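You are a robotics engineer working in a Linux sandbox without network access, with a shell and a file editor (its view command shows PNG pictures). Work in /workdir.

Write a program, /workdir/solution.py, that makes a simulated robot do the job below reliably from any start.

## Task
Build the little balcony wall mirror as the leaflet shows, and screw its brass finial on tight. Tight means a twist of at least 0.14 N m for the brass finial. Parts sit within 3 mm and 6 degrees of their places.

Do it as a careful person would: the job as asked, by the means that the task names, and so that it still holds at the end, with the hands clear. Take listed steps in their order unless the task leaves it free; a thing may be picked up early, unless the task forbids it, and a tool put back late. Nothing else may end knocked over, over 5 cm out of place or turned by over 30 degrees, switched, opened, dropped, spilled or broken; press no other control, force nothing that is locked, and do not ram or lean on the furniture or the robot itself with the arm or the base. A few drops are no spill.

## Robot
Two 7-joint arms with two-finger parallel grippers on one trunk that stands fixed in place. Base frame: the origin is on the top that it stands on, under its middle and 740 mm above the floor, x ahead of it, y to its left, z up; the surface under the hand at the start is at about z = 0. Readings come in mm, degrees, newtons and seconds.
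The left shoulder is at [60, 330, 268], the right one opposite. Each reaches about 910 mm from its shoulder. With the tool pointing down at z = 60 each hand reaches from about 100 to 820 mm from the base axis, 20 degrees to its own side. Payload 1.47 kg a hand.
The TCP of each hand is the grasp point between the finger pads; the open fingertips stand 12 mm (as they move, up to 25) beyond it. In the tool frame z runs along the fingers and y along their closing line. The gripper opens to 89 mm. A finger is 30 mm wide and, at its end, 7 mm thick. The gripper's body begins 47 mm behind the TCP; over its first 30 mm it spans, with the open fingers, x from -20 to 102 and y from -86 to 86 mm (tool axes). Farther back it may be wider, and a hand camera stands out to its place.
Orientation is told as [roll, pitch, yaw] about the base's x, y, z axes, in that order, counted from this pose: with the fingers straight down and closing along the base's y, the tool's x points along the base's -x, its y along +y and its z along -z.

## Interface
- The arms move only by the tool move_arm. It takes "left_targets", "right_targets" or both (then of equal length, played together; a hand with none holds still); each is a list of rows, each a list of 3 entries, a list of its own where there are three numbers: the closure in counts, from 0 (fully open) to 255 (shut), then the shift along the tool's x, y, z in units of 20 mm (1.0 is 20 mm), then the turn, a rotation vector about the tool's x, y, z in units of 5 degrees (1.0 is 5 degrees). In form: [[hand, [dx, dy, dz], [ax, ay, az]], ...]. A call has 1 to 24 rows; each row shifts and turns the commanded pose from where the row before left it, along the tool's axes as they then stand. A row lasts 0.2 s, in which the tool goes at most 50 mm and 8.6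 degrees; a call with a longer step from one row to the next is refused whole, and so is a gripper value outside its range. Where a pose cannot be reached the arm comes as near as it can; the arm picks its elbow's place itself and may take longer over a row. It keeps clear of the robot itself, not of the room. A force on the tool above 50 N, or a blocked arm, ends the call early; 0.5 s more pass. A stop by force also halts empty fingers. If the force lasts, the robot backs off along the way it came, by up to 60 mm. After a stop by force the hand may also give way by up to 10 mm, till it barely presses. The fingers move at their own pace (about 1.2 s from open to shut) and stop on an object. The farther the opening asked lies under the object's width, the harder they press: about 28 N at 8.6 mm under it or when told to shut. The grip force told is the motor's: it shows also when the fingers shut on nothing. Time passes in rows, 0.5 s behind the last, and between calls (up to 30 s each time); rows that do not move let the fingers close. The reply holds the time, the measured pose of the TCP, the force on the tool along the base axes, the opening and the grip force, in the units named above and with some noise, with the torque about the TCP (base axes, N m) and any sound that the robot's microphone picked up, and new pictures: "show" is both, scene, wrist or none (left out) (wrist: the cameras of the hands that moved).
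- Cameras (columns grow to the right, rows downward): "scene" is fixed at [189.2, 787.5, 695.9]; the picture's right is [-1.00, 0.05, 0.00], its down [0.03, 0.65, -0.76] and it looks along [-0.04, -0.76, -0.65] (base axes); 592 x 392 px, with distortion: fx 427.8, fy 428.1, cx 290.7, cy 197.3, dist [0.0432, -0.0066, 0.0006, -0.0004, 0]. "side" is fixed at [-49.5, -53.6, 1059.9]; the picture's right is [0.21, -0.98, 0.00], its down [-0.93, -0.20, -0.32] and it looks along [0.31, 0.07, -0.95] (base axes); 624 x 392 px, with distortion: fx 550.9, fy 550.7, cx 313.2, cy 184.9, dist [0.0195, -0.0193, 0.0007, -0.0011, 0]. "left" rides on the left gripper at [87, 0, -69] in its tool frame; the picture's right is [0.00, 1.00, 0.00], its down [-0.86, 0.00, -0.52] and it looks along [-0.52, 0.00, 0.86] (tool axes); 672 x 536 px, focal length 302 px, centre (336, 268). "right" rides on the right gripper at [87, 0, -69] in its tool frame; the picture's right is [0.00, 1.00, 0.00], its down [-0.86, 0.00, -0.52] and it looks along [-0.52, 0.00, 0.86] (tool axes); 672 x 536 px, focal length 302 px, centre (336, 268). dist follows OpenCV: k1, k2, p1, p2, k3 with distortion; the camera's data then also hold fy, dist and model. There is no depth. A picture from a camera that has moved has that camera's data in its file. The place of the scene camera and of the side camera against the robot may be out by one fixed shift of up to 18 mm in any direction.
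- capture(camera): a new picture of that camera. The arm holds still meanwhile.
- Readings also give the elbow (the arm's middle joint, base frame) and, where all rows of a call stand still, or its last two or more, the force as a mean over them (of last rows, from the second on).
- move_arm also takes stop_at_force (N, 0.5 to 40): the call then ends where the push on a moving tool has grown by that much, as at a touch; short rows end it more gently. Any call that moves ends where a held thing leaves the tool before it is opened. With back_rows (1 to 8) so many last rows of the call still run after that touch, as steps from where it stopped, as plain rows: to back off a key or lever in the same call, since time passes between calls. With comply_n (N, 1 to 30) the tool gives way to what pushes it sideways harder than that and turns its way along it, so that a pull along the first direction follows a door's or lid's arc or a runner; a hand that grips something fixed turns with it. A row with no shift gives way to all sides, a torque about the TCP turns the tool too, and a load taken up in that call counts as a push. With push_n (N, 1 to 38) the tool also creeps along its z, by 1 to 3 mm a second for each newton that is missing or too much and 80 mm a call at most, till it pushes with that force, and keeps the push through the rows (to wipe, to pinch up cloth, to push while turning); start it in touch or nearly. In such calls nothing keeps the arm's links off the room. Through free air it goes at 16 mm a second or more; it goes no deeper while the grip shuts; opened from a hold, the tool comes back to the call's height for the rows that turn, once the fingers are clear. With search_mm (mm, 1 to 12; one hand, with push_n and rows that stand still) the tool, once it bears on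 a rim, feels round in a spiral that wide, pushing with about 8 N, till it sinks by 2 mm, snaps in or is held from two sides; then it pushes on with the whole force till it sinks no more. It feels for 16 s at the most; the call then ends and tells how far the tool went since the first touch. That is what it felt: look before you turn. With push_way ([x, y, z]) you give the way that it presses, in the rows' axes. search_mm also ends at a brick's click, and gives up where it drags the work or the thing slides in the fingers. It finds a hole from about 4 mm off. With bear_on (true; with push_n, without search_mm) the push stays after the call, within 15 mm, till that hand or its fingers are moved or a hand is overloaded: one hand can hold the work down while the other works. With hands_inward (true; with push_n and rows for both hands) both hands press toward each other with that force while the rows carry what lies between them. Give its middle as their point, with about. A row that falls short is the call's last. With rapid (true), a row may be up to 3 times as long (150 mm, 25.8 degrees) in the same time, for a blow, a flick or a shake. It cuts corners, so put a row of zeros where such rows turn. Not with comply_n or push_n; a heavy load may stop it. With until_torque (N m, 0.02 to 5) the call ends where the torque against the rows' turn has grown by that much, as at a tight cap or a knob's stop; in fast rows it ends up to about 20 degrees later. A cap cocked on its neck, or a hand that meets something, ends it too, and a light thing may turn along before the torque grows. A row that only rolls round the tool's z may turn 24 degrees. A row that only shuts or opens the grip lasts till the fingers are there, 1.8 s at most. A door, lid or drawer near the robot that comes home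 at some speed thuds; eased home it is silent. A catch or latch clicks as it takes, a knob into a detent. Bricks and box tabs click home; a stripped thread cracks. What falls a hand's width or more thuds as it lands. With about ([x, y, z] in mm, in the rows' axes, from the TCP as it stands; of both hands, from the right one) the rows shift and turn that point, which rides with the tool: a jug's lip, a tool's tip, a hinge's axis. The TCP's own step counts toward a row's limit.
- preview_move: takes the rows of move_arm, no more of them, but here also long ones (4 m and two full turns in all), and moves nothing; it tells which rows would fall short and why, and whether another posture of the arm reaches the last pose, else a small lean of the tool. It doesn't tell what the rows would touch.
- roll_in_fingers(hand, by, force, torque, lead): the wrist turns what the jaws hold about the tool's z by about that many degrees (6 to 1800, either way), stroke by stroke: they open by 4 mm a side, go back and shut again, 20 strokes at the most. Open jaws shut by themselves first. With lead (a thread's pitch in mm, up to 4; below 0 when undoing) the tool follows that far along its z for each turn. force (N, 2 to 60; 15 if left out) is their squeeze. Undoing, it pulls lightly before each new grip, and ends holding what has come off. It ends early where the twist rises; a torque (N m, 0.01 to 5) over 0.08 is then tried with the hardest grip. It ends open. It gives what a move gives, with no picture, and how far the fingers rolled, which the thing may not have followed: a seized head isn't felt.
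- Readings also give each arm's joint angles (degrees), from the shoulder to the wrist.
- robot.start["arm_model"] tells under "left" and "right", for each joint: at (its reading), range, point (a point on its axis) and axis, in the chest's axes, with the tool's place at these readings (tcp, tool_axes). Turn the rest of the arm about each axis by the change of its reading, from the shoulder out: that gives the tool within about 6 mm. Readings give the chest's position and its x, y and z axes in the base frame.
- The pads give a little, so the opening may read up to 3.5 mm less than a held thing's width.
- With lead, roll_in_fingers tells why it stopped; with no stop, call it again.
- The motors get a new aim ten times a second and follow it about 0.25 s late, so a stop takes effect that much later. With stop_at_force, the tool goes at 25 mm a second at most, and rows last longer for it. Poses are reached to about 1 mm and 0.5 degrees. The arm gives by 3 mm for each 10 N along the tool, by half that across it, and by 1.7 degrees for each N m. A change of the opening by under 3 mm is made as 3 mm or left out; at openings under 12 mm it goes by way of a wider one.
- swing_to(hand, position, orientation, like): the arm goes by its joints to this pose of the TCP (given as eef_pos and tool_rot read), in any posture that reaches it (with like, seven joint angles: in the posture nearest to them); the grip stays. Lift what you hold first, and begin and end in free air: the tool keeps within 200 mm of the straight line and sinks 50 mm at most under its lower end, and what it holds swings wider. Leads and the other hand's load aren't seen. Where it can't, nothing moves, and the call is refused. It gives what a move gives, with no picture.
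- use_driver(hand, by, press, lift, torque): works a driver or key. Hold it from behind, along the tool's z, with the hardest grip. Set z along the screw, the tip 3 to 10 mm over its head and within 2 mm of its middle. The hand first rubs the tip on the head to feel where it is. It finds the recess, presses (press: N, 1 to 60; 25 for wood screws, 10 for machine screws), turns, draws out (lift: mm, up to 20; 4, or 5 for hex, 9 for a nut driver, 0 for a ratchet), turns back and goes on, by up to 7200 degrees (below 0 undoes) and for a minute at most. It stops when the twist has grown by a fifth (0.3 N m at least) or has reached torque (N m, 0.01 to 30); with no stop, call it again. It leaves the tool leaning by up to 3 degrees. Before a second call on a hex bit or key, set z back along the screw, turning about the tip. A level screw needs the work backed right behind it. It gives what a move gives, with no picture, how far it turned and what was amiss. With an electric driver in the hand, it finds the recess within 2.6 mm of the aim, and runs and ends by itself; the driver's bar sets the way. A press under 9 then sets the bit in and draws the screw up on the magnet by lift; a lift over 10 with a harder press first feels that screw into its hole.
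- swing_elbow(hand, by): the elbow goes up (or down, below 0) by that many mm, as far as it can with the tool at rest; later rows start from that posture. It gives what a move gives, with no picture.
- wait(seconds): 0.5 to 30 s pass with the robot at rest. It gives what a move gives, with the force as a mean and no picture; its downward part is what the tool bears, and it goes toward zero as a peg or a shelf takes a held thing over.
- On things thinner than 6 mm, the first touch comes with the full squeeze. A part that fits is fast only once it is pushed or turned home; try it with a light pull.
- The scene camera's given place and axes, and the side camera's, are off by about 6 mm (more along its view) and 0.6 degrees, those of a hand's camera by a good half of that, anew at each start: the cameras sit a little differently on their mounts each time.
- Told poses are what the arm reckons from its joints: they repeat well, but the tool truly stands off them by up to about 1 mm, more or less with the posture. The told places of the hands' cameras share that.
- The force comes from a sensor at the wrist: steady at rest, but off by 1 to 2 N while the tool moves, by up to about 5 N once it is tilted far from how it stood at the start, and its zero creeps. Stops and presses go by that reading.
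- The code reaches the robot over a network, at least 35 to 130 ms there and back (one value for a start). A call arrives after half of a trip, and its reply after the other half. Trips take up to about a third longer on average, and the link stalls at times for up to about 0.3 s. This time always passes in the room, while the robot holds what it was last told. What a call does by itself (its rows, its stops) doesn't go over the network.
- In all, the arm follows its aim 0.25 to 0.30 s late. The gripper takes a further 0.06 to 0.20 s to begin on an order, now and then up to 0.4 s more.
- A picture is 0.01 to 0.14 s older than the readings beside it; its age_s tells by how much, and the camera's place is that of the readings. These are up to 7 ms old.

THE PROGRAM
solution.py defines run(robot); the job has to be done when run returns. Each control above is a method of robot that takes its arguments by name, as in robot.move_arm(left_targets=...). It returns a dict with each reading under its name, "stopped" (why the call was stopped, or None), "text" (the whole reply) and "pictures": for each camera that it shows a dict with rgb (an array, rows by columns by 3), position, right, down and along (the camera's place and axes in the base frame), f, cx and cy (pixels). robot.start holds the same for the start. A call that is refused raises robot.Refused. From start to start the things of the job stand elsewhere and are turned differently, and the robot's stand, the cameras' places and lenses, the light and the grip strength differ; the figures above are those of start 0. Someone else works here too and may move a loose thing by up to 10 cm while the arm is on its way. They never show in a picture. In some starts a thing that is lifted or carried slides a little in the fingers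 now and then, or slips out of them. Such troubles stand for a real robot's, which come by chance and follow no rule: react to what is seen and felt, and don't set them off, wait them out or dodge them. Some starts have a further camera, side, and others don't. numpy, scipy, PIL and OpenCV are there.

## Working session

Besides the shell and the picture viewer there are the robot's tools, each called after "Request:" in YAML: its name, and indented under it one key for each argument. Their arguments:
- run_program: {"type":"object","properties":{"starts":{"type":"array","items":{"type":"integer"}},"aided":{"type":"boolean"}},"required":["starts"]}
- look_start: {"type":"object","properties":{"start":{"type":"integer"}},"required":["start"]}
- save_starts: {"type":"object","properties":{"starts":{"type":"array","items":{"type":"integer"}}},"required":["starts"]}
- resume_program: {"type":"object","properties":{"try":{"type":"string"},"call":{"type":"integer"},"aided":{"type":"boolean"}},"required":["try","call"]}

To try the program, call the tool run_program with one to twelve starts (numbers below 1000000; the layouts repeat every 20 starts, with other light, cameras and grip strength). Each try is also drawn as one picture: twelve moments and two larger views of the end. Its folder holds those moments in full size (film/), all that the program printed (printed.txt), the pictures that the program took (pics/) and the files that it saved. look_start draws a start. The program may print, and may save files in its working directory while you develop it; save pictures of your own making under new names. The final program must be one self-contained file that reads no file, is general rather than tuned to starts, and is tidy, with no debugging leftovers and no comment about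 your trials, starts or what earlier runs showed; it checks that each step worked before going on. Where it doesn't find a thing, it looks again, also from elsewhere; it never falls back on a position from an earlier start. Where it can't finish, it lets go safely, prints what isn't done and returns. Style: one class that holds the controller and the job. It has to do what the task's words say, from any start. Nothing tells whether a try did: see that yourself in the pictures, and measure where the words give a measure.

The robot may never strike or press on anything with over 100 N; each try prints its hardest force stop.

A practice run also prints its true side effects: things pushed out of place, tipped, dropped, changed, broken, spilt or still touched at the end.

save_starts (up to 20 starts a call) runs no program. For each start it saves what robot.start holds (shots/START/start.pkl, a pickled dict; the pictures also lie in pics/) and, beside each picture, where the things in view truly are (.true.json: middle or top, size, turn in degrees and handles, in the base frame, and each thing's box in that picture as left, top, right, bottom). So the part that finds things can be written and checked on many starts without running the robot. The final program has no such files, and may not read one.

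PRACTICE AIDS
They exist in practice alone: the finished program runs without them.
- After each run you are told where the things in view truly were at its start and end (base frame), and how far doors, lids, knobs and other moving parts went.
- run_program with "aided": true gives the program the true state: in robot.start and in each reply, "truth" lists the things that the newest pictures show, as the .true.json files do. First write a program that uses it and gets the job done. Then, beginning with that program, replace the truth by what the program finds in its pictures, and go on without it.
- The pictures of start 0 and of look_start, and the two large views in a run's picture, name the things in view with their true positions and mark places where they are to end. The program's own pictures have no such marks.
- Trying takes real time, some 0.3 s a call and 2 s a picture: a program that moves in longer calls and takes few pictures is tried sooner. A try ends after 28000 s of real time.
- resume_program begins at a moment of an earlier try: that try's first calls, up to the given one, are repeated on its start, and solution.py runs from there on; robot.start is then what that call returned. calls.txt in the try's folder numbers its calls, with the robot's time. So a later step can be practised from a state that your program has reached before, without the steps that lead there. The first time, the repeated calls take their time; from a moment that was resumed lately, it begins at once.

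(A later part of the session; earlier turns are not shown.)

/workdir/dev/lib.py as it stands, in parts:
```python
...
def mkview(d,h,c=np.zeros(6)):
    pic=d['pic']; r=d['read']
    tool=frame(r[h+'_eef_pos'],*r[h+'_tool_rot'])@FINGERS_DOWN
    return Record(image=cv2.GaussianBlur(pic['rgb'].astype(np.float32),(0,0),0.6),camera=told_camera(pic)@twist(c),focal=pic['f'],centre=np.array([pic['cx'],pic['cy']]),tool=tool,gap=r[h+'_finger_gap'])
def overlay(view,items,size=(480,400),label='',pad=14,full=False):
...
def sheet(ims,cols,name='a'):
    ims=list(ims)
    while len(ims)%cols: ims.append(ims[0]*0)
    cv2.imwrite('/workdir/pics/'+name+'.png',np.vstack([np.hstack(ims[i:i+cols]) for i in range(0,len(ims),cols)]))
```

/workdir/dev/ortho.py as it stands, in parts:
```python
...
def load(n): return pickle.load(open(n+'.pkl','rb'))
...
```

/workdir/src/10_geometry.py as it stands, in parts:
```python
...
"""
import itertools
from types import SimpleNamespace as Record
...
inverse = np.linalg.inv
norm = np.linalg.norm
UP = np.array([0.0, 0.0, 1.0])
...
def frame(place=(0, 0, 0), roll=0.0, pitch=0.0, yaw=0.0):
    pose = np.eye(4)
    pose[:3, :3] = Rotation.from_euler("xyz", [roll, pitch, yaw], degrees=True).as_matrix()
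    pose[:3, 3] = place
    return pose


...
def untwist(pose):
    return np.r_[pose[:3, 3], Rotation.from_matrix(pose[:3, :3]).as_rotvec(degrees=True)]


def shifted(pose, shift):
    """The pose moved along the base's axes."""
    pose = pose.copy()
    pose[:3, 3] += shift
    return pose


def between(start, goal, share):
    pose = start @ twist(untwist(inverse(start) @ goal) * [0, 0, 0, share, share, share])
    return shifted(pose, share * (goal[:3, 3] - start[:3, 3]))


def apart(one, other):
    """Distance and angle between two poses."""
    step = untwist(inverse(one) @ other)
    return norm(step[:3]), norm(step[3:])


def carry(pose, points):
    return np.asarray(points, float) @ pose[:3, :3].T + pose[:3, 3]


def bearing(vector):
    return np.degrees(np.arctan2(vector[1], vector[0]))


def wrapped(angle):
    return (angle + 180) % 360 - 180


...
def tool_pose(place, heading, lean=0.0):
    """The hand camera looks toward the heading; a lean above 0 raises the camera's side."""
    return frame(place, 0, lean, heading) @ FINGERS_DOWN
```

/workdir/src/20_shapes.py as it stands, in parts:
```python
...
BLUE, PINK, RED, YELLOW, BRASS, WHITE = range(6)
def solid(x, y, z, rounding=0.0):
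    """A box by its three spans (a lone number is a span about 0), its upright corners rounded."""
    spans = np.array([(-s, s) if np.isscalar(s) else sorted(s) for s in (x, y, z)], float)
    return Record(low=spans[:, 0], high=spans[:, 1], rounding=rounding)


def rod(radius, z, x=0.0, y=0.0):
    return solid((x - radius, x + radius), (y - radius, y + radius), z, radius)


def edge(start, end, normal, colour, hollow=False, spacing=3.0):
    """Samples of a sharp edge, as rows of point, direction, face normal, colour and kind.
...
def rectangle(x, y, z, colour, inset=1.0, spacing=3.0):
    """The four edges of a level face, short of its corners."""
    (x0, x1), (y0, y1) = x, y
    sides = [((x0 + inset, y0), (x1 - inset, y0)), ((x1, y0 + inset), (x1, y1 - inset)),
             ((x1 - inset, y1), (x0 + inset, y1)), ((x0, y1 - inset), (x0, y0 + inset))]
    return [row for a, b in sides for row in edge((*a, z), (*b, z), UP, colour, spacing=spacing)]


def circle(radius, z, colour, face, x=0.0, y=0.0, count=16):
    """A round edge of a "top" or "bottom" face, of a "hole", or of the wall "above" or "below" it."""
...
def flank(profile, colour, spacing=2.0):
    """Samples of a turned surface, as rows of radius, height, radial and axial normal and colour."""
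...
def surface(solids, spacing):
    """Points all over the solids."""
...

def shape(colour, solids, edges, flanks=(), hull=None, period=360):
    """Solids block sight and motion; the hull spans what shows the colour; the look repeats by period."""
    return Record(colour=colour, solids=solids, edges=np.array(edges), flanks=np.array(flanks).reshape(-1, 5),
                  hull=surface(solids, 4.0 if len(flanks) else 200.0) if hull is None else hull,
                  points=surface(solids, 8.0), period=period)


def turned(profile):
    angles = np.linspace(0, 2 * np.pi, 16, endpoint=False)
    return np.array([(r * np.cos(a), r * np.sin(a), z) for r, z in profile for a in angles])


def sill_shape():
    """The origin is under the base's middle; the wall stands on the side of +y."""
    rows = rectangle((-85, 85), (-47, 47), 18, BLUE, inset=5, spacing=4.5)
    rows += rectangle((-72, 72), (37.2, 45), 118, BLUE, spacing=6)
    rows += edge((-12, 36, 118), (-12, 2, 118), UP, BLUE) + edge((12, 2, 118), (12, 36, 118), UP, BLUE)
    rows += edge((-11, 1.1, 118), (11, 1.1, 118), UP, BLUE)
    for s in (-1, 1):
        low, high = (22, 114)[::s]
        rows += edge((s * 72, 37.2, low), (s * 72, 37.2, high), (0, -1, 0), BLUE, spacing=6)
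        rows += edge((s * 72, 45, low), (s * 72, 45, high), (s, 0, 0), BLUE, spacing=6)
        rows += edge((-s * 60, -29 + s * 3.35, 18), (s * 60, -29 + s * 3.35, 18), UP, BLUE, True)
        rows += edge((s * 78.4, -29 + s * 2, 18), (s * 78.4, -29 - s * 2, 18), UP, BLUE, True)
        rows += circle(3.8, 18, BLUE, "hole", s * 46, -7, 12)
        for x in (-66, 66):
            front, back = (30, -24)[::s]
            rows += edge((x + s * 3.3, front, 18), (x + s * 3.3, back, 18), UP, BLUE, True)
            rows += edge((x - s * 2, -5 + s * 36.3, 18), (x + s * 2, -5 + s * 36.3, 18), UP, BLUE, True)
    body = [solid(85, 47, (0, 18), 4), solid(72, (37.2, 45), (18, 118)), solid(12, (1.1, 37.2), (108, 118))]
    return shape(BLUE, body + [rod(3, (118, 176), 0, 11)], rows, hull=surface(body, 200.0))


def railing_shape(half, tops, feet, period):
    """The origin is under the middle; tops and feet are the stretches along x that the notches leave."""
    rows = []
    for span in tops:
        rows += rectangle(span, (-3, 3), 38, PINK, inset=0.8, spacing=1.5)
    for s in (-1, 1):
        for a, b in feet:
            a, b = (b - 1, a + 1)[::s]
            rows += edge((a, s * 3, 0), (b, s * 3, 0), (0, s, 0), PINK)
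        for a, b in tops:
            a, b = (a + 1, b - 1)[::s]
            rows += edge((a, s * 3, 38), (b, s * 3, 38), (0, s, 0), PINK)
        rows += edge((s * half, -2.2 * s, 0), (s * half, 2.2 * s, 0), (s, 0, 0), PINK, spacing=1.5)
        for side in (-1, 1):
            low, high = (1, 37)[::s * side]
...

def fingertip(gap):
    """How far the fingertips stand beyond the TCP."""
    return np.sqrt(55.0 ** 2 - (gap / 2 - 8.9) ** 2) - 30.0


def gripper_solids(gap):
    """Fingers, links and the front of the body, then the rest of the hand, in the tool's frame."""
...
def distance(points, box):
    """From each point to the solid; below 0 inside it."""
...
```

View /workdir/pics/b.png

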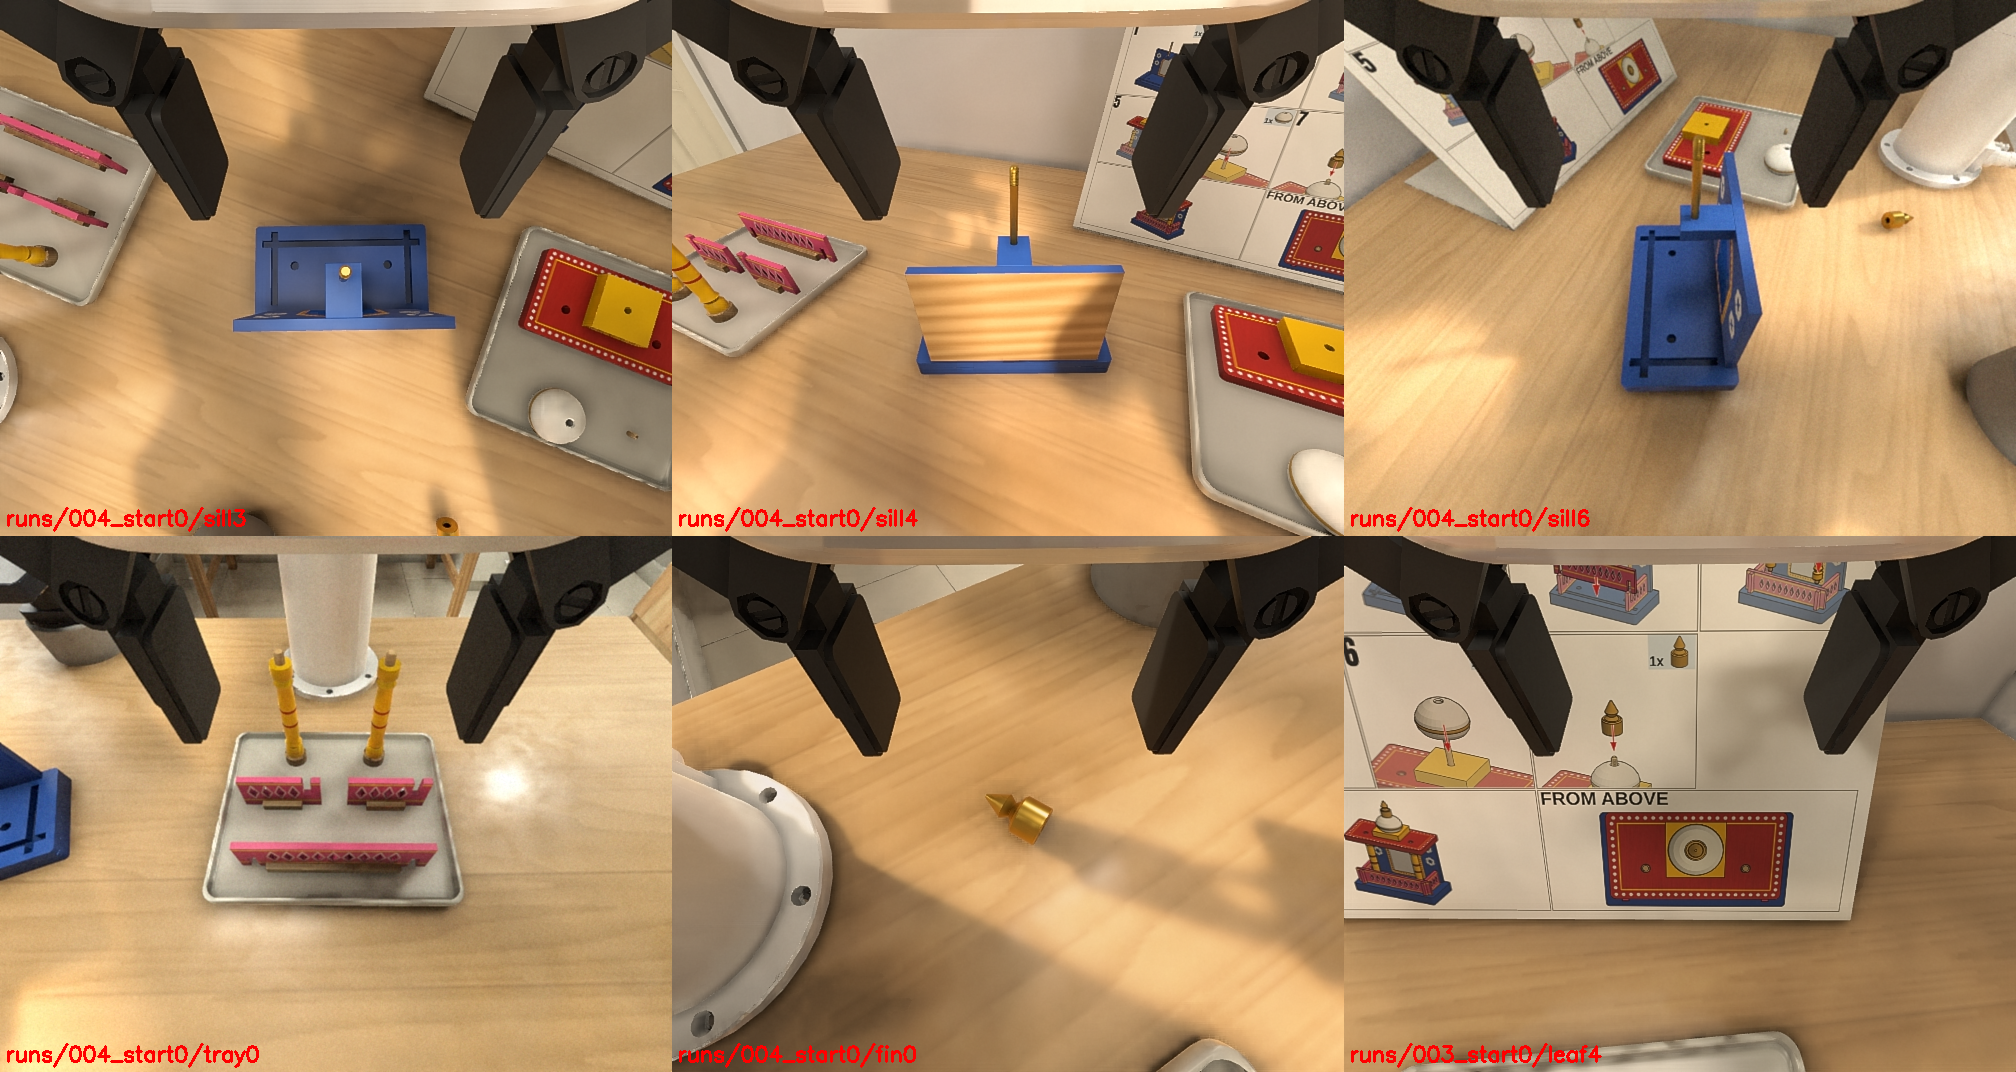

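```bash
cd /workdir && python3 - <<'EOF'
s=open('src/20_shapes.py').read()
a=s.index('def shape(colour'); b=s.index('def fingertip')
new='''def turned(profile):
    angles = np.linspace(0, 2 * np.pi, 16, endpoint=False)
    return np.array([(r * np.cos(a), r * np.sin(a), z) for r, z in profile for a in angles])


def shape(colour, solids, edges, flanks=(), hull=None, period=360):
    """Solids block sight and motion, the hull spans what shows the colour, the look repeats by the period."""
    hull = surface(solids, 400.0) if hull is None else hull
    return Record(colour=colour, solids=solids, edges=np.array(edges), flanks=np.array(flanks).reshape(-1, 5),
                  hull=hull, middle=(hull.min(0) + hull.max(0)) / 2, points=surface(solids, 10.0), period=period)


def sill_shape():
    """The origin is on the table under the stud; the wall stands on the side of +y."""
    rows = rectangle((-85, 85), (-58, 36), 18, BLUE, inset=5, spacing=4.5)
    rows += rectangle((-72, 72), (26.2, 34), 118, BLUE, spacing=6)
    rows += edge((-12, 25, 118), (-12, -9, 118), UP, BLUE) + edge((12, -9, 118), (12, 25, 118), UP, BLUE)
    rows += edge((-11, -9.9, 118), (11, -9.9, 118), UP, BLUE)
    for s in (-1, 1):
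        low, high = (22, 114)[::s]
        rows += edge((s * 72, 26.2, low), (s * 72, 26.2, high), (0, -1, 0), BLUE, spacing=6)
        rows += edge((s * 72, 34, low), (s * 72, 34, high), (s, 0, 0), BLUE, spacing=6)
        rows += edge((-s * 60, -40 + s * 3.35, 18), (s * 60, -40 + s * 3.35, 18), UP, BLUE, True)
        rows += edge((s * 78.4, -40 + s * 2, 18), (s * 78.4, -40 - s * 2, 18), UP, BLUE, True)
        rows += circle(3.8, 18, BLUE, "hole", s * 46, -18, 12)
        for x in (-66, 66):
            front, back = (19, -35)[::s]
            rows += edge((x + s * 3.3, front, 18), (x + s * 3.3, back, 18), UP, BLUE, True)
            rows += edge((x - s * 2, -16 + s * 36.3, 18), (x + s * 2, -16 + s * 36.3, 18), UP, BLUE, True)
    body = [solid(85, (-58, 36), (0, 18), 4), solid(72, (26.2, 34), (18, 118)), solid(12, (-9.9, 26.2), (108, 118))]
    return shape(BLUE, body + [rod(3, (118, 176))], rows, flank([(3, 142), (3, 174)], BRASS), surface(body, 400.0))


def railing_shape(half, notches, depth, period):
    """The origin is under the middle; the notches are open at the top, or at the bottom."""
    ends = np.sort(np.r_[-half, half, np.add(notches, 4.7), np.add(notches, -4.7)]).reshape(-1, 2)
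    tops, feet = (ends, [(-half, half)]) if depth[1] > 19 else ([(-half, half)], ends)
    rows = []
    for span in tops:
        rows += rectangle(span, (-3, 3), 38, PINK, inset=0.8, spacing=1.5)
    for s in (-1, 1):
        for a, b in feet:
            a, b = (b - 1, a + 1)[::s]
            rows += edge((a, s * 3, 0), (b, s * 3, 0), (0, s, 0), PINK)
        for a, b in tops:
            a, b = (a + 1, b - 1)[::s]
            rows += edge((a, s * 3, 38), (b, s * 3, 38), (0, s, 0), PINK)
        rows += edge((s * half, -2.2 * s, 0), (s * half, 2.2 * s, 0), (s, 0, 0), PINK, spacing=1.5)
        for side in (-1, 1):
            low, high = (1, 37)[::s * side]
            rows += edge((s * half, side * 3, low), (s * half, side * 3, high), (s, 0, 0), PINK)
            rows += edge((s * half, side * 3, high), (s * half, side * 3, low), (0, side, 0), PINK)
            low, high = (depth[0] + 2, depth[1] - 2)[::s * side]
            for x in np.subtract(notches, s * 3.4):
                rows += edge((x, side * 3, high), (x, side * 3, low), (0, side, 0), PINK, spacing=1.5)
    posts = np.sort(np.r_[-half, half, np.add(notches, 3.4), np.add(notches, -3.4)]).reshape(-1, 2)
    solids = [solid(span, 3, depth) for span in posts] + [solid(half, 3, (19, 38 - sum(depth) + 19))]
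    return shape(PINK, solids, rows, period=period)


def pillar_shape():
    """The origin is at the end of the lower tenon."""
    flanks = flank([(8.5, 10), (8.5, 18)], YELLOW, 1.0) + flank([(8.5, 100), (8.5, 108)], YELLOW, 1.0)
    flanks += flank([(6.7, 32), (6.7, 86)], YELLOW)
    rows = circle(8.5, 9, YELLOW, "above", count=24) + circle(8.5, 109, YELLOW, "top", count=24)
    rows += circle(8.5, 109, YELLOW, "below") + circle(8.5, 9, YELLOW, "bottom")
    for z in (51, 67):
        rows += circle(6.9, z - 1.1, YELLOW, "below") + circle(6.9, z + 1.1, YELLOW, "above")
    solids = [rod(3.5, (0, 118)), rod(6.7, (9, 109)), rod(8.5, (9, 19)), rod(8.5, (99, 109))]
    return shape(YELLOW, solids, rows, flanks, turned([(8, 9), (8, 109)]), period=0)


def canopy_shape():
    """The origin is under the stud's hole; the pillars' holes lie on the side of -y."""
    rows = rectangle((-80, 80), (-50, 36), 10, RED, inset=5) + rectangle((-27, 27), (-27, 27), 22, YELLOW, spacing=2)
    rows += circle(3.35, 22, YELLOW, "hole")
    for s in (-1, 1):
        rows += [np.r_[row[:10], 0] for row in circle(4.4, 10, RED, "hole", s * 46, -18)]
    plate = solid(80, (-50, 36), (0, 10), 4)
    return shape(RED, [plate, solid(27, 27, (10, 22))], rows, hull=surface([plate], 400.0))


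def dome_shape():
    """The origin is under the hole."""
    angles = np.radians(np.arange(3, 76, 3))
    profile = list(zip(25.1 * np.cos(angles), 8.8 + 19.9 * np.sin(angles)))
    rows = circle(3.35, 27.2, WHITE, "hole") + circle(25.1, 11, WHITE, "above", count=48)
    rows += circle(25.2, 10.5, WHITE, "top", count=48)
    solids = [rod(24.5, (4, 10.5)), rod(18, (0, 22)), rod(8, (0, 26))]
    return shape(WHITE, solids, rows, flank(profile, WHITE, 0.5), turned(profile + [(18, 0)]), period=0)


def finial_shape():
    """The origin is under the hole."""
    profile = [(10.5, 0.6), (10.5, 13.2), (4.3, 17.5), (7, 21.5), (1, 32)]
    flanks = flank(profile[:2], BRASS, 0.8) + flank([(6.7, 22), (1.5, 31.1)], BRASS, 0.8)
    rows = circle(10.4, 0.1, BRASS, "above", count=32) + circle(10.4, 0.1, BRASS, "bottom", count=32)
    rows += circle(10.4, 13.6, BRASS, "top", count=32) + circle(7, 21.5, BRASS, "bottom", count=24)
    solids = [rod(10.4, (0, 13.6)), rod(4.3, (13, 26)), rod(1, (26, 32))]
    return shape(BRASS, solids, rows, flanks, turned(profile), period=0)


def tray_shape(x, y):
    rims = [solid(x, (s * (y - 5), s * y), (0, 13)) for s in (-1, 1)]
    rims += [solid((s * (x - 5), s * x), y, (0, 13)) for s in (-1, 1)]
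    rows = rectangle((-x, x), (-y, y), 13, WHITE, inset=14, spacing=6)
    return shape(WHITE, [solid(x, y, (0, 5))] + rims, rows, period=180)


def leaflet_shape():
    """The origin is in the middle of the lower edge, with z out of the printed face."""
    rows = rectangle((-210, 210), (0, 310), 0, WHITE, inset=5, spacing=8)
    return shape(WHITE, [solid(210, (0, 310), (-100, 0))], rows, hull=surface([solid(210, (0, 310), 1)], 400.0))


SHAPES = {
    "sill": sill_shape(),
    "short railing": railing_shape(36, [-24], (19, 38), 360),
    "long railing": railing_shape(78, [-66, 66], (0, 19), 180),
    "pillar": pillar_shape(),
    "canopy": canopy_shape(),
    "dome": dome_shape(),
    "finial": finial_shape(),
    "railing tray": tray_shape(105, 90),
    "canopy tray": tray_shape(105, 100),
    "leaflet": leaflet_shape(),
}


'''
s=s[:a]+new+s[b:]
s=s.replace("solid(half, 3, (19, 38 - sum(depth) + 19))","solid(half, 3, (19, 38 - max(depth, key=lambda z: abs(z - 19))))")
open('src/20_shapes.py','w').write(s)
EOF
cat > src/35_arms.py <<'EOF'
# ---------------------------------------------------------------- arms

SIDES = {"left": 1, "right": -1}


def arm_chain(start, hand):
    """The arm's joints and tool at the start, in the base frame."""
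    model, chest, tool = start["arm_model"][hand], np.eye(4), np.eye(4)
    chest[:3, :3], chest[:3, 3] = np.transpose(start["chest axes"]), start["chest position"]
    tool[:3, :3], tool[:3, 3] = Rotation.from_matrix(np.transpose(model["tool_axes"])).as_matrix(), model["tcp"]
    axes = np.array(model["axis"]) @ chest[:3, :3].T
    return Record(at=np.array(model["at"]), limits=np.array(model["range"]), points=carry(chest, model["point"]),
                  axes=axes / norm(axes, axis=1, keepdims=True), tool=chest @ tool, side=SIDES[hand])


def arm_at(arm, angles):
    """The tool's pose, and each joint's point and axis."""
    turn, shift, points, axes = np.eye(3), np.zeros(3), [], []
    for point, axis, angle in zip(arm.points, arm.axes, np.radians(angles - arm.at)):
        points.append(turn @ point + shift)
        axes.append(turn @ axis)
        turn = turn @ cv2.Rodrigues(axis * angle)[0]
        shift = points[-1] - turn @ point
    pose = np.eye(4)
    pose[:3, :3], pose[:3, 3] = turn, shift
    return pose @ arm.tool, np.array(points), np.array(axes)


def joints_for(arm, pose, near=None):
    """Joint angles that reach the pose well inside their ranges, or None: elbow up, unless near others."""
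    relaxing = 20 if near is None else 0
    if near is None:
        way = bearing(carry(pose, (0, 0, -200)) - arm.points[0])
        roll = wrapped(180 - arm.side * (way - bearing(pose[:3, 1]) + 90))
        near = [-arm.side * way, -17, 0, 120, 0, 75, roll]
    angles = np.array(near, float)
    for step in range(40):
        tool, points, axes = arm_at(arm, angles)
        miss = np.r_[(pose[:3, 3] - tool[:3, 3]) / 300, cv2.Rodrigues(pose[:3, :3] @ tool[:3, :3].T)[0].ravel()]
        if step >= relaxing and norm(miss) < 1e-3:
            return angles
        slopes = np.vstack([np.cross(axes, tool[:3, 3] - points).T / 300, axes.T])
        solver = slopes.T @ inverse(slopes @ slopes.T + 1e-3 * np.eye(6))
        ease = -angles * (0, 0, 0.3, 0, 0.3, 0, 0) * (step < relaxing)
        change = np.degrees(solver @ miss) + ease - solver @ slopes @ ease
        angles = np.clip(angles + change * 25 / max(25, np.abs(change).max()), *(arm.limits + (8, -8)).T)
    return None


def limbs(arm, angles):
    """Upper arm and forearm as obstacles."""
    points = arm_at(arm, angles)[1]
    obstacles = []
    for a, b in (points[[1, 3]], points[[3, 5]]):
        slope = np.degrees(np.arccos((b - a)[2] / norm(b - a)))
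        obstacles.append((frame(a, 0, slope, bearing(b - a)), [rod(65, (-50, norm(b - a) + 50))]))
    return obstacles


@functools.lru_cache(maxsize=None)
def hand_cloud(gap):
    """Points all over the hand, each with the room that it wants: fingers may pass closer than the rest."""
    near, rest = gripper_solids(gap)
    fingers, body = surface(near[1:], 5.0), surface(near[:1] + rest, 12.0)
    return np.vstack([fingers, body]), np.r_[np.zeros(len(fingers)), np.full(len(body), 3.0)]


def clearance(points, margins, obstacles, enough=40.0):
    """The least room between the points, less their margins, and the obstacles: pairs of pose and solids."""
    least = enough
    for pose, solids in obstacles:
        local = carry(inverse(pose), points)
        low, high = local.min(0), local.max(0)
        for box in solids:
            if np.maximum(box.low - high, low - box.high).max() < least + np.max(margins):
                least = min(least, (distance(local, box) - margins).min())
    return least


EOF
sed -i 's/^import itertools/import functools\nimport itertools/' src/10_geometry.py
cat > dev/t10.py <<'EOF'
exec(open('/workdir/dev/lib.py').read())
import time
p=pickle.load(open('/workdir/dev/p0.pkl','rb'))
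C={h:np.array([p[h[0]+str(k)] for k in range(6)]) for h in ('left','right')}
ims=[]
def T(run,n,h,kind,guess,spread=[10,10,1,.5,.5,10],reaches=(8,5,3,2,2)):
    d=pickle.load(open(f'/workdir/runs/{run}/{n}.pkl','rb')); v=mkview(d,h,C[h]); b=[(v.tool,gripper_solids(v.gap)[0])]
    t=time.time(); r=fit(v,SHAPES[kind],guess,frame(guess[:3,3]),spread,b,reaches)
    print(n,kind,r.change,round(r.seen,2),round(r.match,2),round(time.time()-t,3)); ims.append(overlay(v,[(SHAPES[kind],r.pose,b)],label=n))
R='004_start0'
if __name__=='__main__':
  T(R,'sill1','left','sill',frame((303,4,0),yaw=111)@frame((0,11,0)))
  T(R,'tray1','left','short railing',frame((266,381,5),yaw=-91));T(R,'tray1','left','short railing',frame((266,381,5),yaw=89))
  T(R,'tray1','left','long railing',frame((325,332,5),yaw=-91))
  T(R,'tray4','left','pillar',frame((211,295,7)))
  T('003_start0','can1','right','canopy',frame((363,-262,5),yaw=-91))
  T(R,'can2','right','canopy',frame((363,-262,5),yaw=-91))
  T('003_start0','dome','right','dome',frame((247,-237,5)));T(R,'dome1','right','dome',frame((247,-237,5)))
  F=frame((101,-181,10.5),yaw=-151)@frame(pitch=90)@frame((0,0,-16))
  T(R,'fin0','right','finial',F);T(R,'fin2','right','finial',F)
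  T(R,'tray0','left','railing tray',frame((270,333,0),yaw=-91))
  T(R,'sill3','right','canopy tray',frame((317,-262,0),yaw=-91))
  for run,n,h in(('003_start0','leaf0','right'),('003_start0','leaf2','right'),(R,'grip1','right')):
    T(run,n,h,'leaflet',frame((589,-231,0),yaw=-95)@frame((0,-96,0),roll=58),[10,10,1,3,3,10],(16,8,5,3,2))
  sheet(ims,4)
  d=pickle.load(open('/workdir/shots/0/start.pkl','rb'))
  for h in SIDES:
    a=arm_chain(d,h)
    t=time.time();print(joints_for(a,tool_pose((300,0,50),30,20)),time.time()-t)
  t=time.time();P,m=hand_cloud(20);print(len(P),clearance(carry(tool_pose((0,-40,160),30,20),P),m,[(np.eye(4),SHAPES['sill'].solids)]),time.time()-t)
EOF
python3 dev/t10.py
```

```text
sill1 sill [ 0.24  0.61  0.62  0.12 -0.17  0.53] 1.0 0.96 0.026
tray1 short railing [-1.51  1.89  0.6   0.06  0.37 -0.32] 1.0 0.7 0.014
tray1 short railing [-1.65  1.93  0.49  0.1   0.29 -0.42] 1.0 0.58 0.013
tray1 long railing [-0.42  1.38  1.03 -0.08  0.19 -0.09] 1.0 0.7 0.019
tray4 pillar [ 0.77  0.71  0.94  0.03 -0.06 -4.34] 1.0 0.86 0.013
can1 canopy [1.51 0.84 0.57 0.13 0.01 0.4 ] 0.99 0.98 0.016
can2 canopy [ 2.68  0.27  0.01 -0.08 -0.08  0.34] 1.0 0.94 0.016
dome dome [ 0.71  1.1  -0.04 -0.05 -0.12 -3.84] 1.0 0.99 0.009
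dome1 dome [ 1.69 -0.09 -0.64  0.41 -0.07  0.1 ] 1.0 0.87 0.012
fin0 finial [ 1.55 -0.46 -0.44  0.01 -0.02 -1.44] 1.0 0.67 0.01
fin2 finial [-1.   -1.8  -4.19  0.09 -0.16 -0.54] 1.0 0.77 0.011
tray0 railing tray [ 0.75 -0.54 -3.82  0.1   0.57 -0.34] 1.0 0.88 0.012
sill3 canopy tray [ 1.25  4.53 -1.86 -0.08  0.18  0.28] 0.69 0.98 0.011
leaf0 leaflet [ 3.02 -0.3   0.25 -0.05 -0.4  -0.27] 0.83 0.68 0.016
leaf2 leaflet [ 0.74  2.73 -0.01 -0.13 -0.87 -1.73] 0.31 1.0 0.01
grip1 leaflet [ 15.05 -19.07  -0.29  -1.86  -2.79  -1.17] 1.0 0.85 0.015
[  39.65   11.      6.81  136.85   28.44   40.72 -126.73] 0.00450897216796875
[  48.19   18.55    2.5   123.49    7.35   56.98 -164.32] 0.004087686538696289
2752 3.6525492294287956 0.003763437271118164
```

View /workdir/pics/a.png

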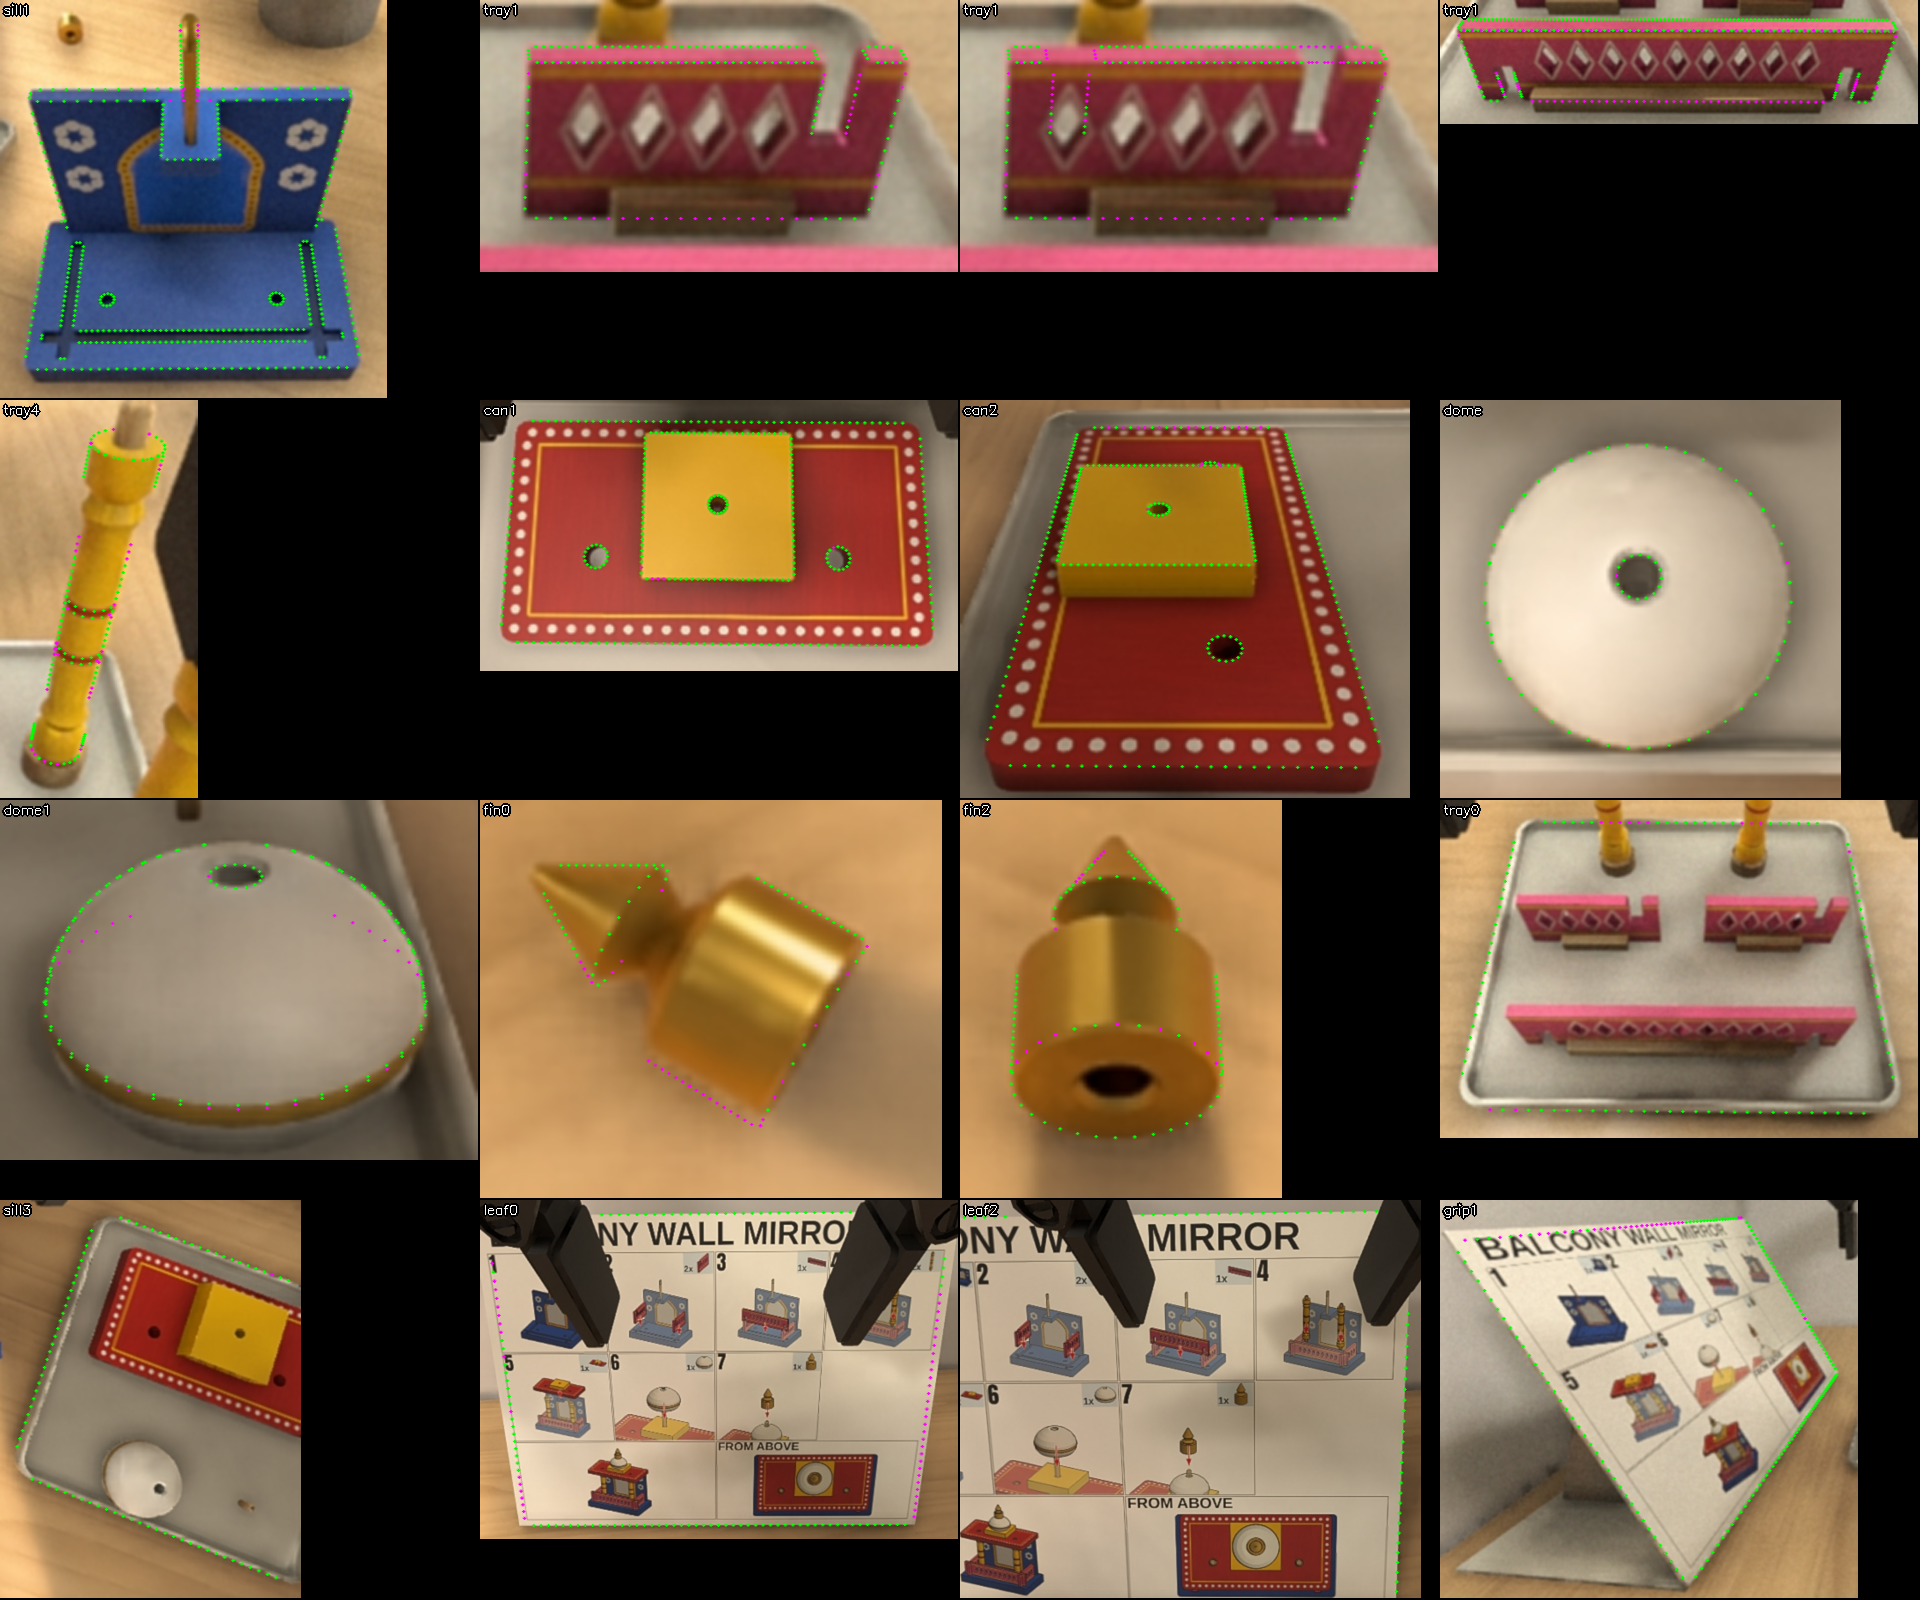

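```bash
cd /workdir && cat > src/40_core.py <<'EOF'
# ---------------------------------------------------------------- the job

FIXED = [solid(1500, 1500, (-100, 0)), solid((690, 900), 1500, (0, 900)),
         rod(50, (0, 90)), solid((-60, 105), 45, (80, 140)), solid(45, 45, (0, 900))]
COLUMN = [rod(64, (0, 25)), rod(52, (0, 200)), rod(72, (200, 345))]


class MirrorBuilder:
    """Moves both arms, keeps track of the things on the table and builds the mirror."""

    def __init__(self, robot):
        self.robot = robot
        self.readings = dict(robot.start)
        self.arms = {hand: arm_chain(robot.start, hand) for hand in SIDES}
        self.mounts = {hand: np.eye(4) for hand in SIDES}
        self.closures = {hand: 0 for hand in SIDES}
        self.things = []

    # ------------------------------------------------------------ readings and plain moves

    def call(self, control, **arguments):
        reply = getattr(self.robot, control)(**arguments)
        self.readings.update(reply)
        return reply

    def tool(self, hand):
        return frame(self.readings[hand + "_eef_pos"], *self.readings[hand + "_tool_rot"]) @ FINGERS_DOWN

    def angles(self, hand):
        return np.array(self.readings[hand + "_joint angles"], float)

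    def gap(self, hand):
        return min(max(self.readings[hand + "_finger_gap"], 0.0), 89.0)

    def rows(self, hand, goal, step, turn=8.0):
        start = self.tool(hand)
        length, angle = apart(start, goal)
        count = int(max(length / step, angle / turn) + 1)
        poses = [between(start, goal, i / count) for i in range(count + 1)]
        steps = [untwist(inverse(a) @ b) for a, b in zip(poses, poses[1:])]
        return [[self.closures[hand], (s[:3] / 20).tolist(), (s[3:] / 5).tolist()] for s in steps]

    def play(self, hand, rows, **options):
        """Tells whether all rows ran."""
        for first in range(0, len(rows), 24):
            if self.call("move_arm", **{hand + "_targets": rows[first:first + 24]}, **options)["stopped"]:
                return False
        return True

    def move(self, hand, goal, step=25.0, **options):
        """Goes straight to the goal."""
        if not self.play(hand, self.rows(hand, goal, step), **options) or apart(self.tool(hand), goal)[0] > 4:
            raise RuntimeError(f"the {hand} hand was stopped on its way: {self.readings['stopped']}")

    def set_gap(self, hand, gap):
        self.closures[hand] = int(np.clip(round(255 * (1 - gap / 88.9)), 0, 255))
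        self.play(hand, [[self.closures[hand], [0, 0, 0], [0, 0, 0]]])

    # ------------------------------------------------------------ room to move

    def load(self, hand):
        return next((thing for thing in self.things if thing.hand == hand), None)

    def obstacles(self, hand, without=None):
        other = next(name for name in SIDES if name != hand)
        found = [(np.eye(4), FIXED), (self.tool(other), sum(gripper_solids(self.gap(other)), []))]
        found += [(frame(arm.points[0] * (1, 1, 0)), COLUMN) for arm in self.arms.values()]
        found += limbs(self.arms[other], self.angles(other))
        return found + [(self.place_of(thing), SHAPES[thing.kind].solids)
                        for thing in self.things if thing is not without and thing.hand != hand]

    def place_of(self, thing):
        return self.tool(thing.hand) @ thing.pose if thing.hand else thing.pose

    def room(self, hand, tools, obstacles):
        """The least room that the hand and its load have at these poses."""
        points, margins = hand_cloud(round(self.gap(hand)))
        load = self.load(hand)
        if load:
            points = np.vstack([points, carry(load.pose, SHAPES[load.kind].points)])
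            margins = np.pad(margins, (0, len(points) - len(margins)))
        least = 40.0
        for tool in tools:
            least = clearance(carry(tool, points), margins, obstacles, least)
        return least

    def travel(self, hand, goal):
        """Rises, swings over whatever stands in the way and comes straight down to the goal."""
        arm, start, obstacles = self.arms[hand], self.tool(hand), self.obstacles(hand)
        length, angle = apart(start, goal)
        if length < 150 and angle < 35 and joints_for(arm, goal, self.angles(hand)) is not None:
            if self.room(hand, [between(start, goal, share) for share in np.linspace(0, 1, 9)], obstacles) > 10:
                return self.move(hand, goal)
        final = joints_for(arm, goal)
        for height in range(int(min(start[2, 3], goal[2, 3])), 560, 25) if final is not None else ():
            above, over = (shifted(pose, UP * max(0, height - pose[2, 3])) for pose in (start, goal))
            first, last = joints_for(arm, above, self.angles(hand)), joints_for(arm, over, final)
            first = self.angles(hand) if height <= start[2, 3] else first
            if first is None or last is None:
                continue
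            way = np.linspace(first, last, int(np.abs(last - first).max() / 4) + 8)
            if self.room(hand, [arm_at(arm, angles)[0] for angles in way], obstacles) > 20:
                if apart(self.tool(hand), above)[0] > 2:
                    self.move(hand, above)
                if self.swing(hand, first, last, over):
                    return self.move(hand, goal) if height > goal[2, 3] else None
        raise RuntimeError(f"the {hand} hand finds no free way")

    def swing(self, hand, first, last, goal, splits=2):
        """Goes by the joints; a swing that is refused is tried in halves. Tells whether it got there."""
        turn = Rotation.from_matrix((goal @ FINGERS_DOWN)[:3, :3]).as_euler("xyz", degrees=True)
        try:
            reply = self.call("swing_to", hand=hand, position=goal[:3, 3].tolist(), orientation=turn.tolist(),
                              like=last.tolist())
        except self.robot.Refused:
            middle = (first + last) / 2
            return (splits > 0 and self.swing(hand, first, middle, arm_at(self.arms[hand], middle)[0], splits - 1)
                    and self.swing(hand, middle, last, goal, splits - 1))
        if reply["stopped"]:
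            raise RuntimeError(f"the {hand} hand was stopped on its way: {reply['stopped']}")
        return True

    def park(self, hand):
        self.travel(hand, tool_pose((300, SIDES[hand] * 480, 440), 180))

    # ------------------------------------------------------------ looking

    def snap(self, hand):
        picture = self.call("capture", camera=hand)["pictures"][hand]
        camera = np.eye(4)
        camera[:3, :3] = Rotation.from_matrix(np.transpose([picture[k] for k in ("right", "down", "along")])).as_matrix()
        camera[:3, 3] = picture["position"]
        return Record(image=cv2.GaussianBlur(picture["rgb"].astype(np.float32), (0, 0), 0.6),
                      camera=camera @ self.mounts[hand], focal=picture["f"],
                      centre=np.array([picture["cx"], picture["cy"]]), tool=self.tool(hand), gap=self.gap(hand))

EOF
cat > dev/gather.py <<'EOF'
import pickle,time
np.set_printoptions(precision=1,suppress=True,linewidth=200)
def viewpose(target,dist,heading,lean,off=8):
    T=tool_pose((0,0,0),heading,lean); a=np.radians(31.1-off)
    return shifted(T,np.array(target)-carry(T,np.array([87,0,-69])+dist*np.array([-np.sin(a),0,np.cos(a)])))
class P(MirrorBuilder):
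    def call(self,control,**a):
        try: r=super().call(control,**a)
        except self.robot.Refused as e: print('REFUSED',control,a,e); raise
        if control=='swing_to': print('swing',a['hand'],np.array(a['position']),np.array(a['like']),'->',self.angles(a['hand']),r['stopped'],r['time'])
        return r
    def shot(self,h,pose,name):
        try: self.travel(h,pose)
        except RuntimeError as e: print(name,e); return
        v=self.snap(h); pickle.dump(dict(rgb=self.readings['pictures'][h]['rgb'],camera=v.camera,focal=v.focal,centre=v.centre,tool=v.tool,gap=v.gap,hand=h,truth=self.readings['truth']),open(name+'.pkl','wb'))
        for t in self.readings['truth']: self.truth.setdefault(t['name'],t)
def run(robot):
    b=P(robot); b.truth={t['name']:t for t in robot.start['truth']}
    b.things.append(Record(kind='leaflet',pose=frame((420,-220,0),yaw=-90)@frame(roll=58),hand=None))
    b.things=[]
    b.park('left')
    b.shot('right',tool_pose((260,-220,400),0,0),'s_leaf')
    b.shot('right',tool_pose((360,-200,370),180,10),'s_right')
    b.shot('right',tool_pose((190,-230,300),135,25),'s_near')
    S=b.truth['mirror wall sill']; c=np.array(S['centre'])*[1,1,0.5]
    for i,hd in enumerate((170,60,-60)): b.shot('right',viewpose(c,340,hd,20),'cal_r%d'%i)
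    for n in('white dome','brass finial'):
        t=b.truth[n]; b.shot('right',viewpose(t['centre'],330 if 0 else 260,150,10),n.split()[1])
    b.park('right')
    b.shot('left',tool_pose((390,230,360),180,5),'s_left')
    for i,hd in enumerate((-170,-60,60)): b.shot('left',viewpose(c,340,hd,20),'cal_l%d'%i)
    t=b.truth['railing tray']; b.shot('left',viewpose(t['centre'],280,t['yaw']-90,5),'tray')
    print(robot.preview_move(left_targets=[[0,[0,0,0],[0,0,40]],[0,[0,0,0],[0,0,40]]]))
    print(robot.preview_move(left_targets=[[0,[0,0,0],[0,0,-40]]]))
    print(robot.preview_move(left_targets=[[0,[-12,0,0],[0,0,0]]]))
    print(robot.preview_move(left_targets=[[0,[40,0,0],[0,0,0]]]))
EOF
sed -i 's/profile = \[(10.5, 0.6), (10.5, 13.2)/profile = [(10.1, 0.6), (10.1, 13.2)/; s/circle(10.4,/circle(10.1,/g; s/rod(10.4,/rod(10.1,/; s/(0, 310)/(0, 313)/g' src/20_shapes.py
cat src/*.py dev/gather.py > solution.py
```

```text
(no output)
```

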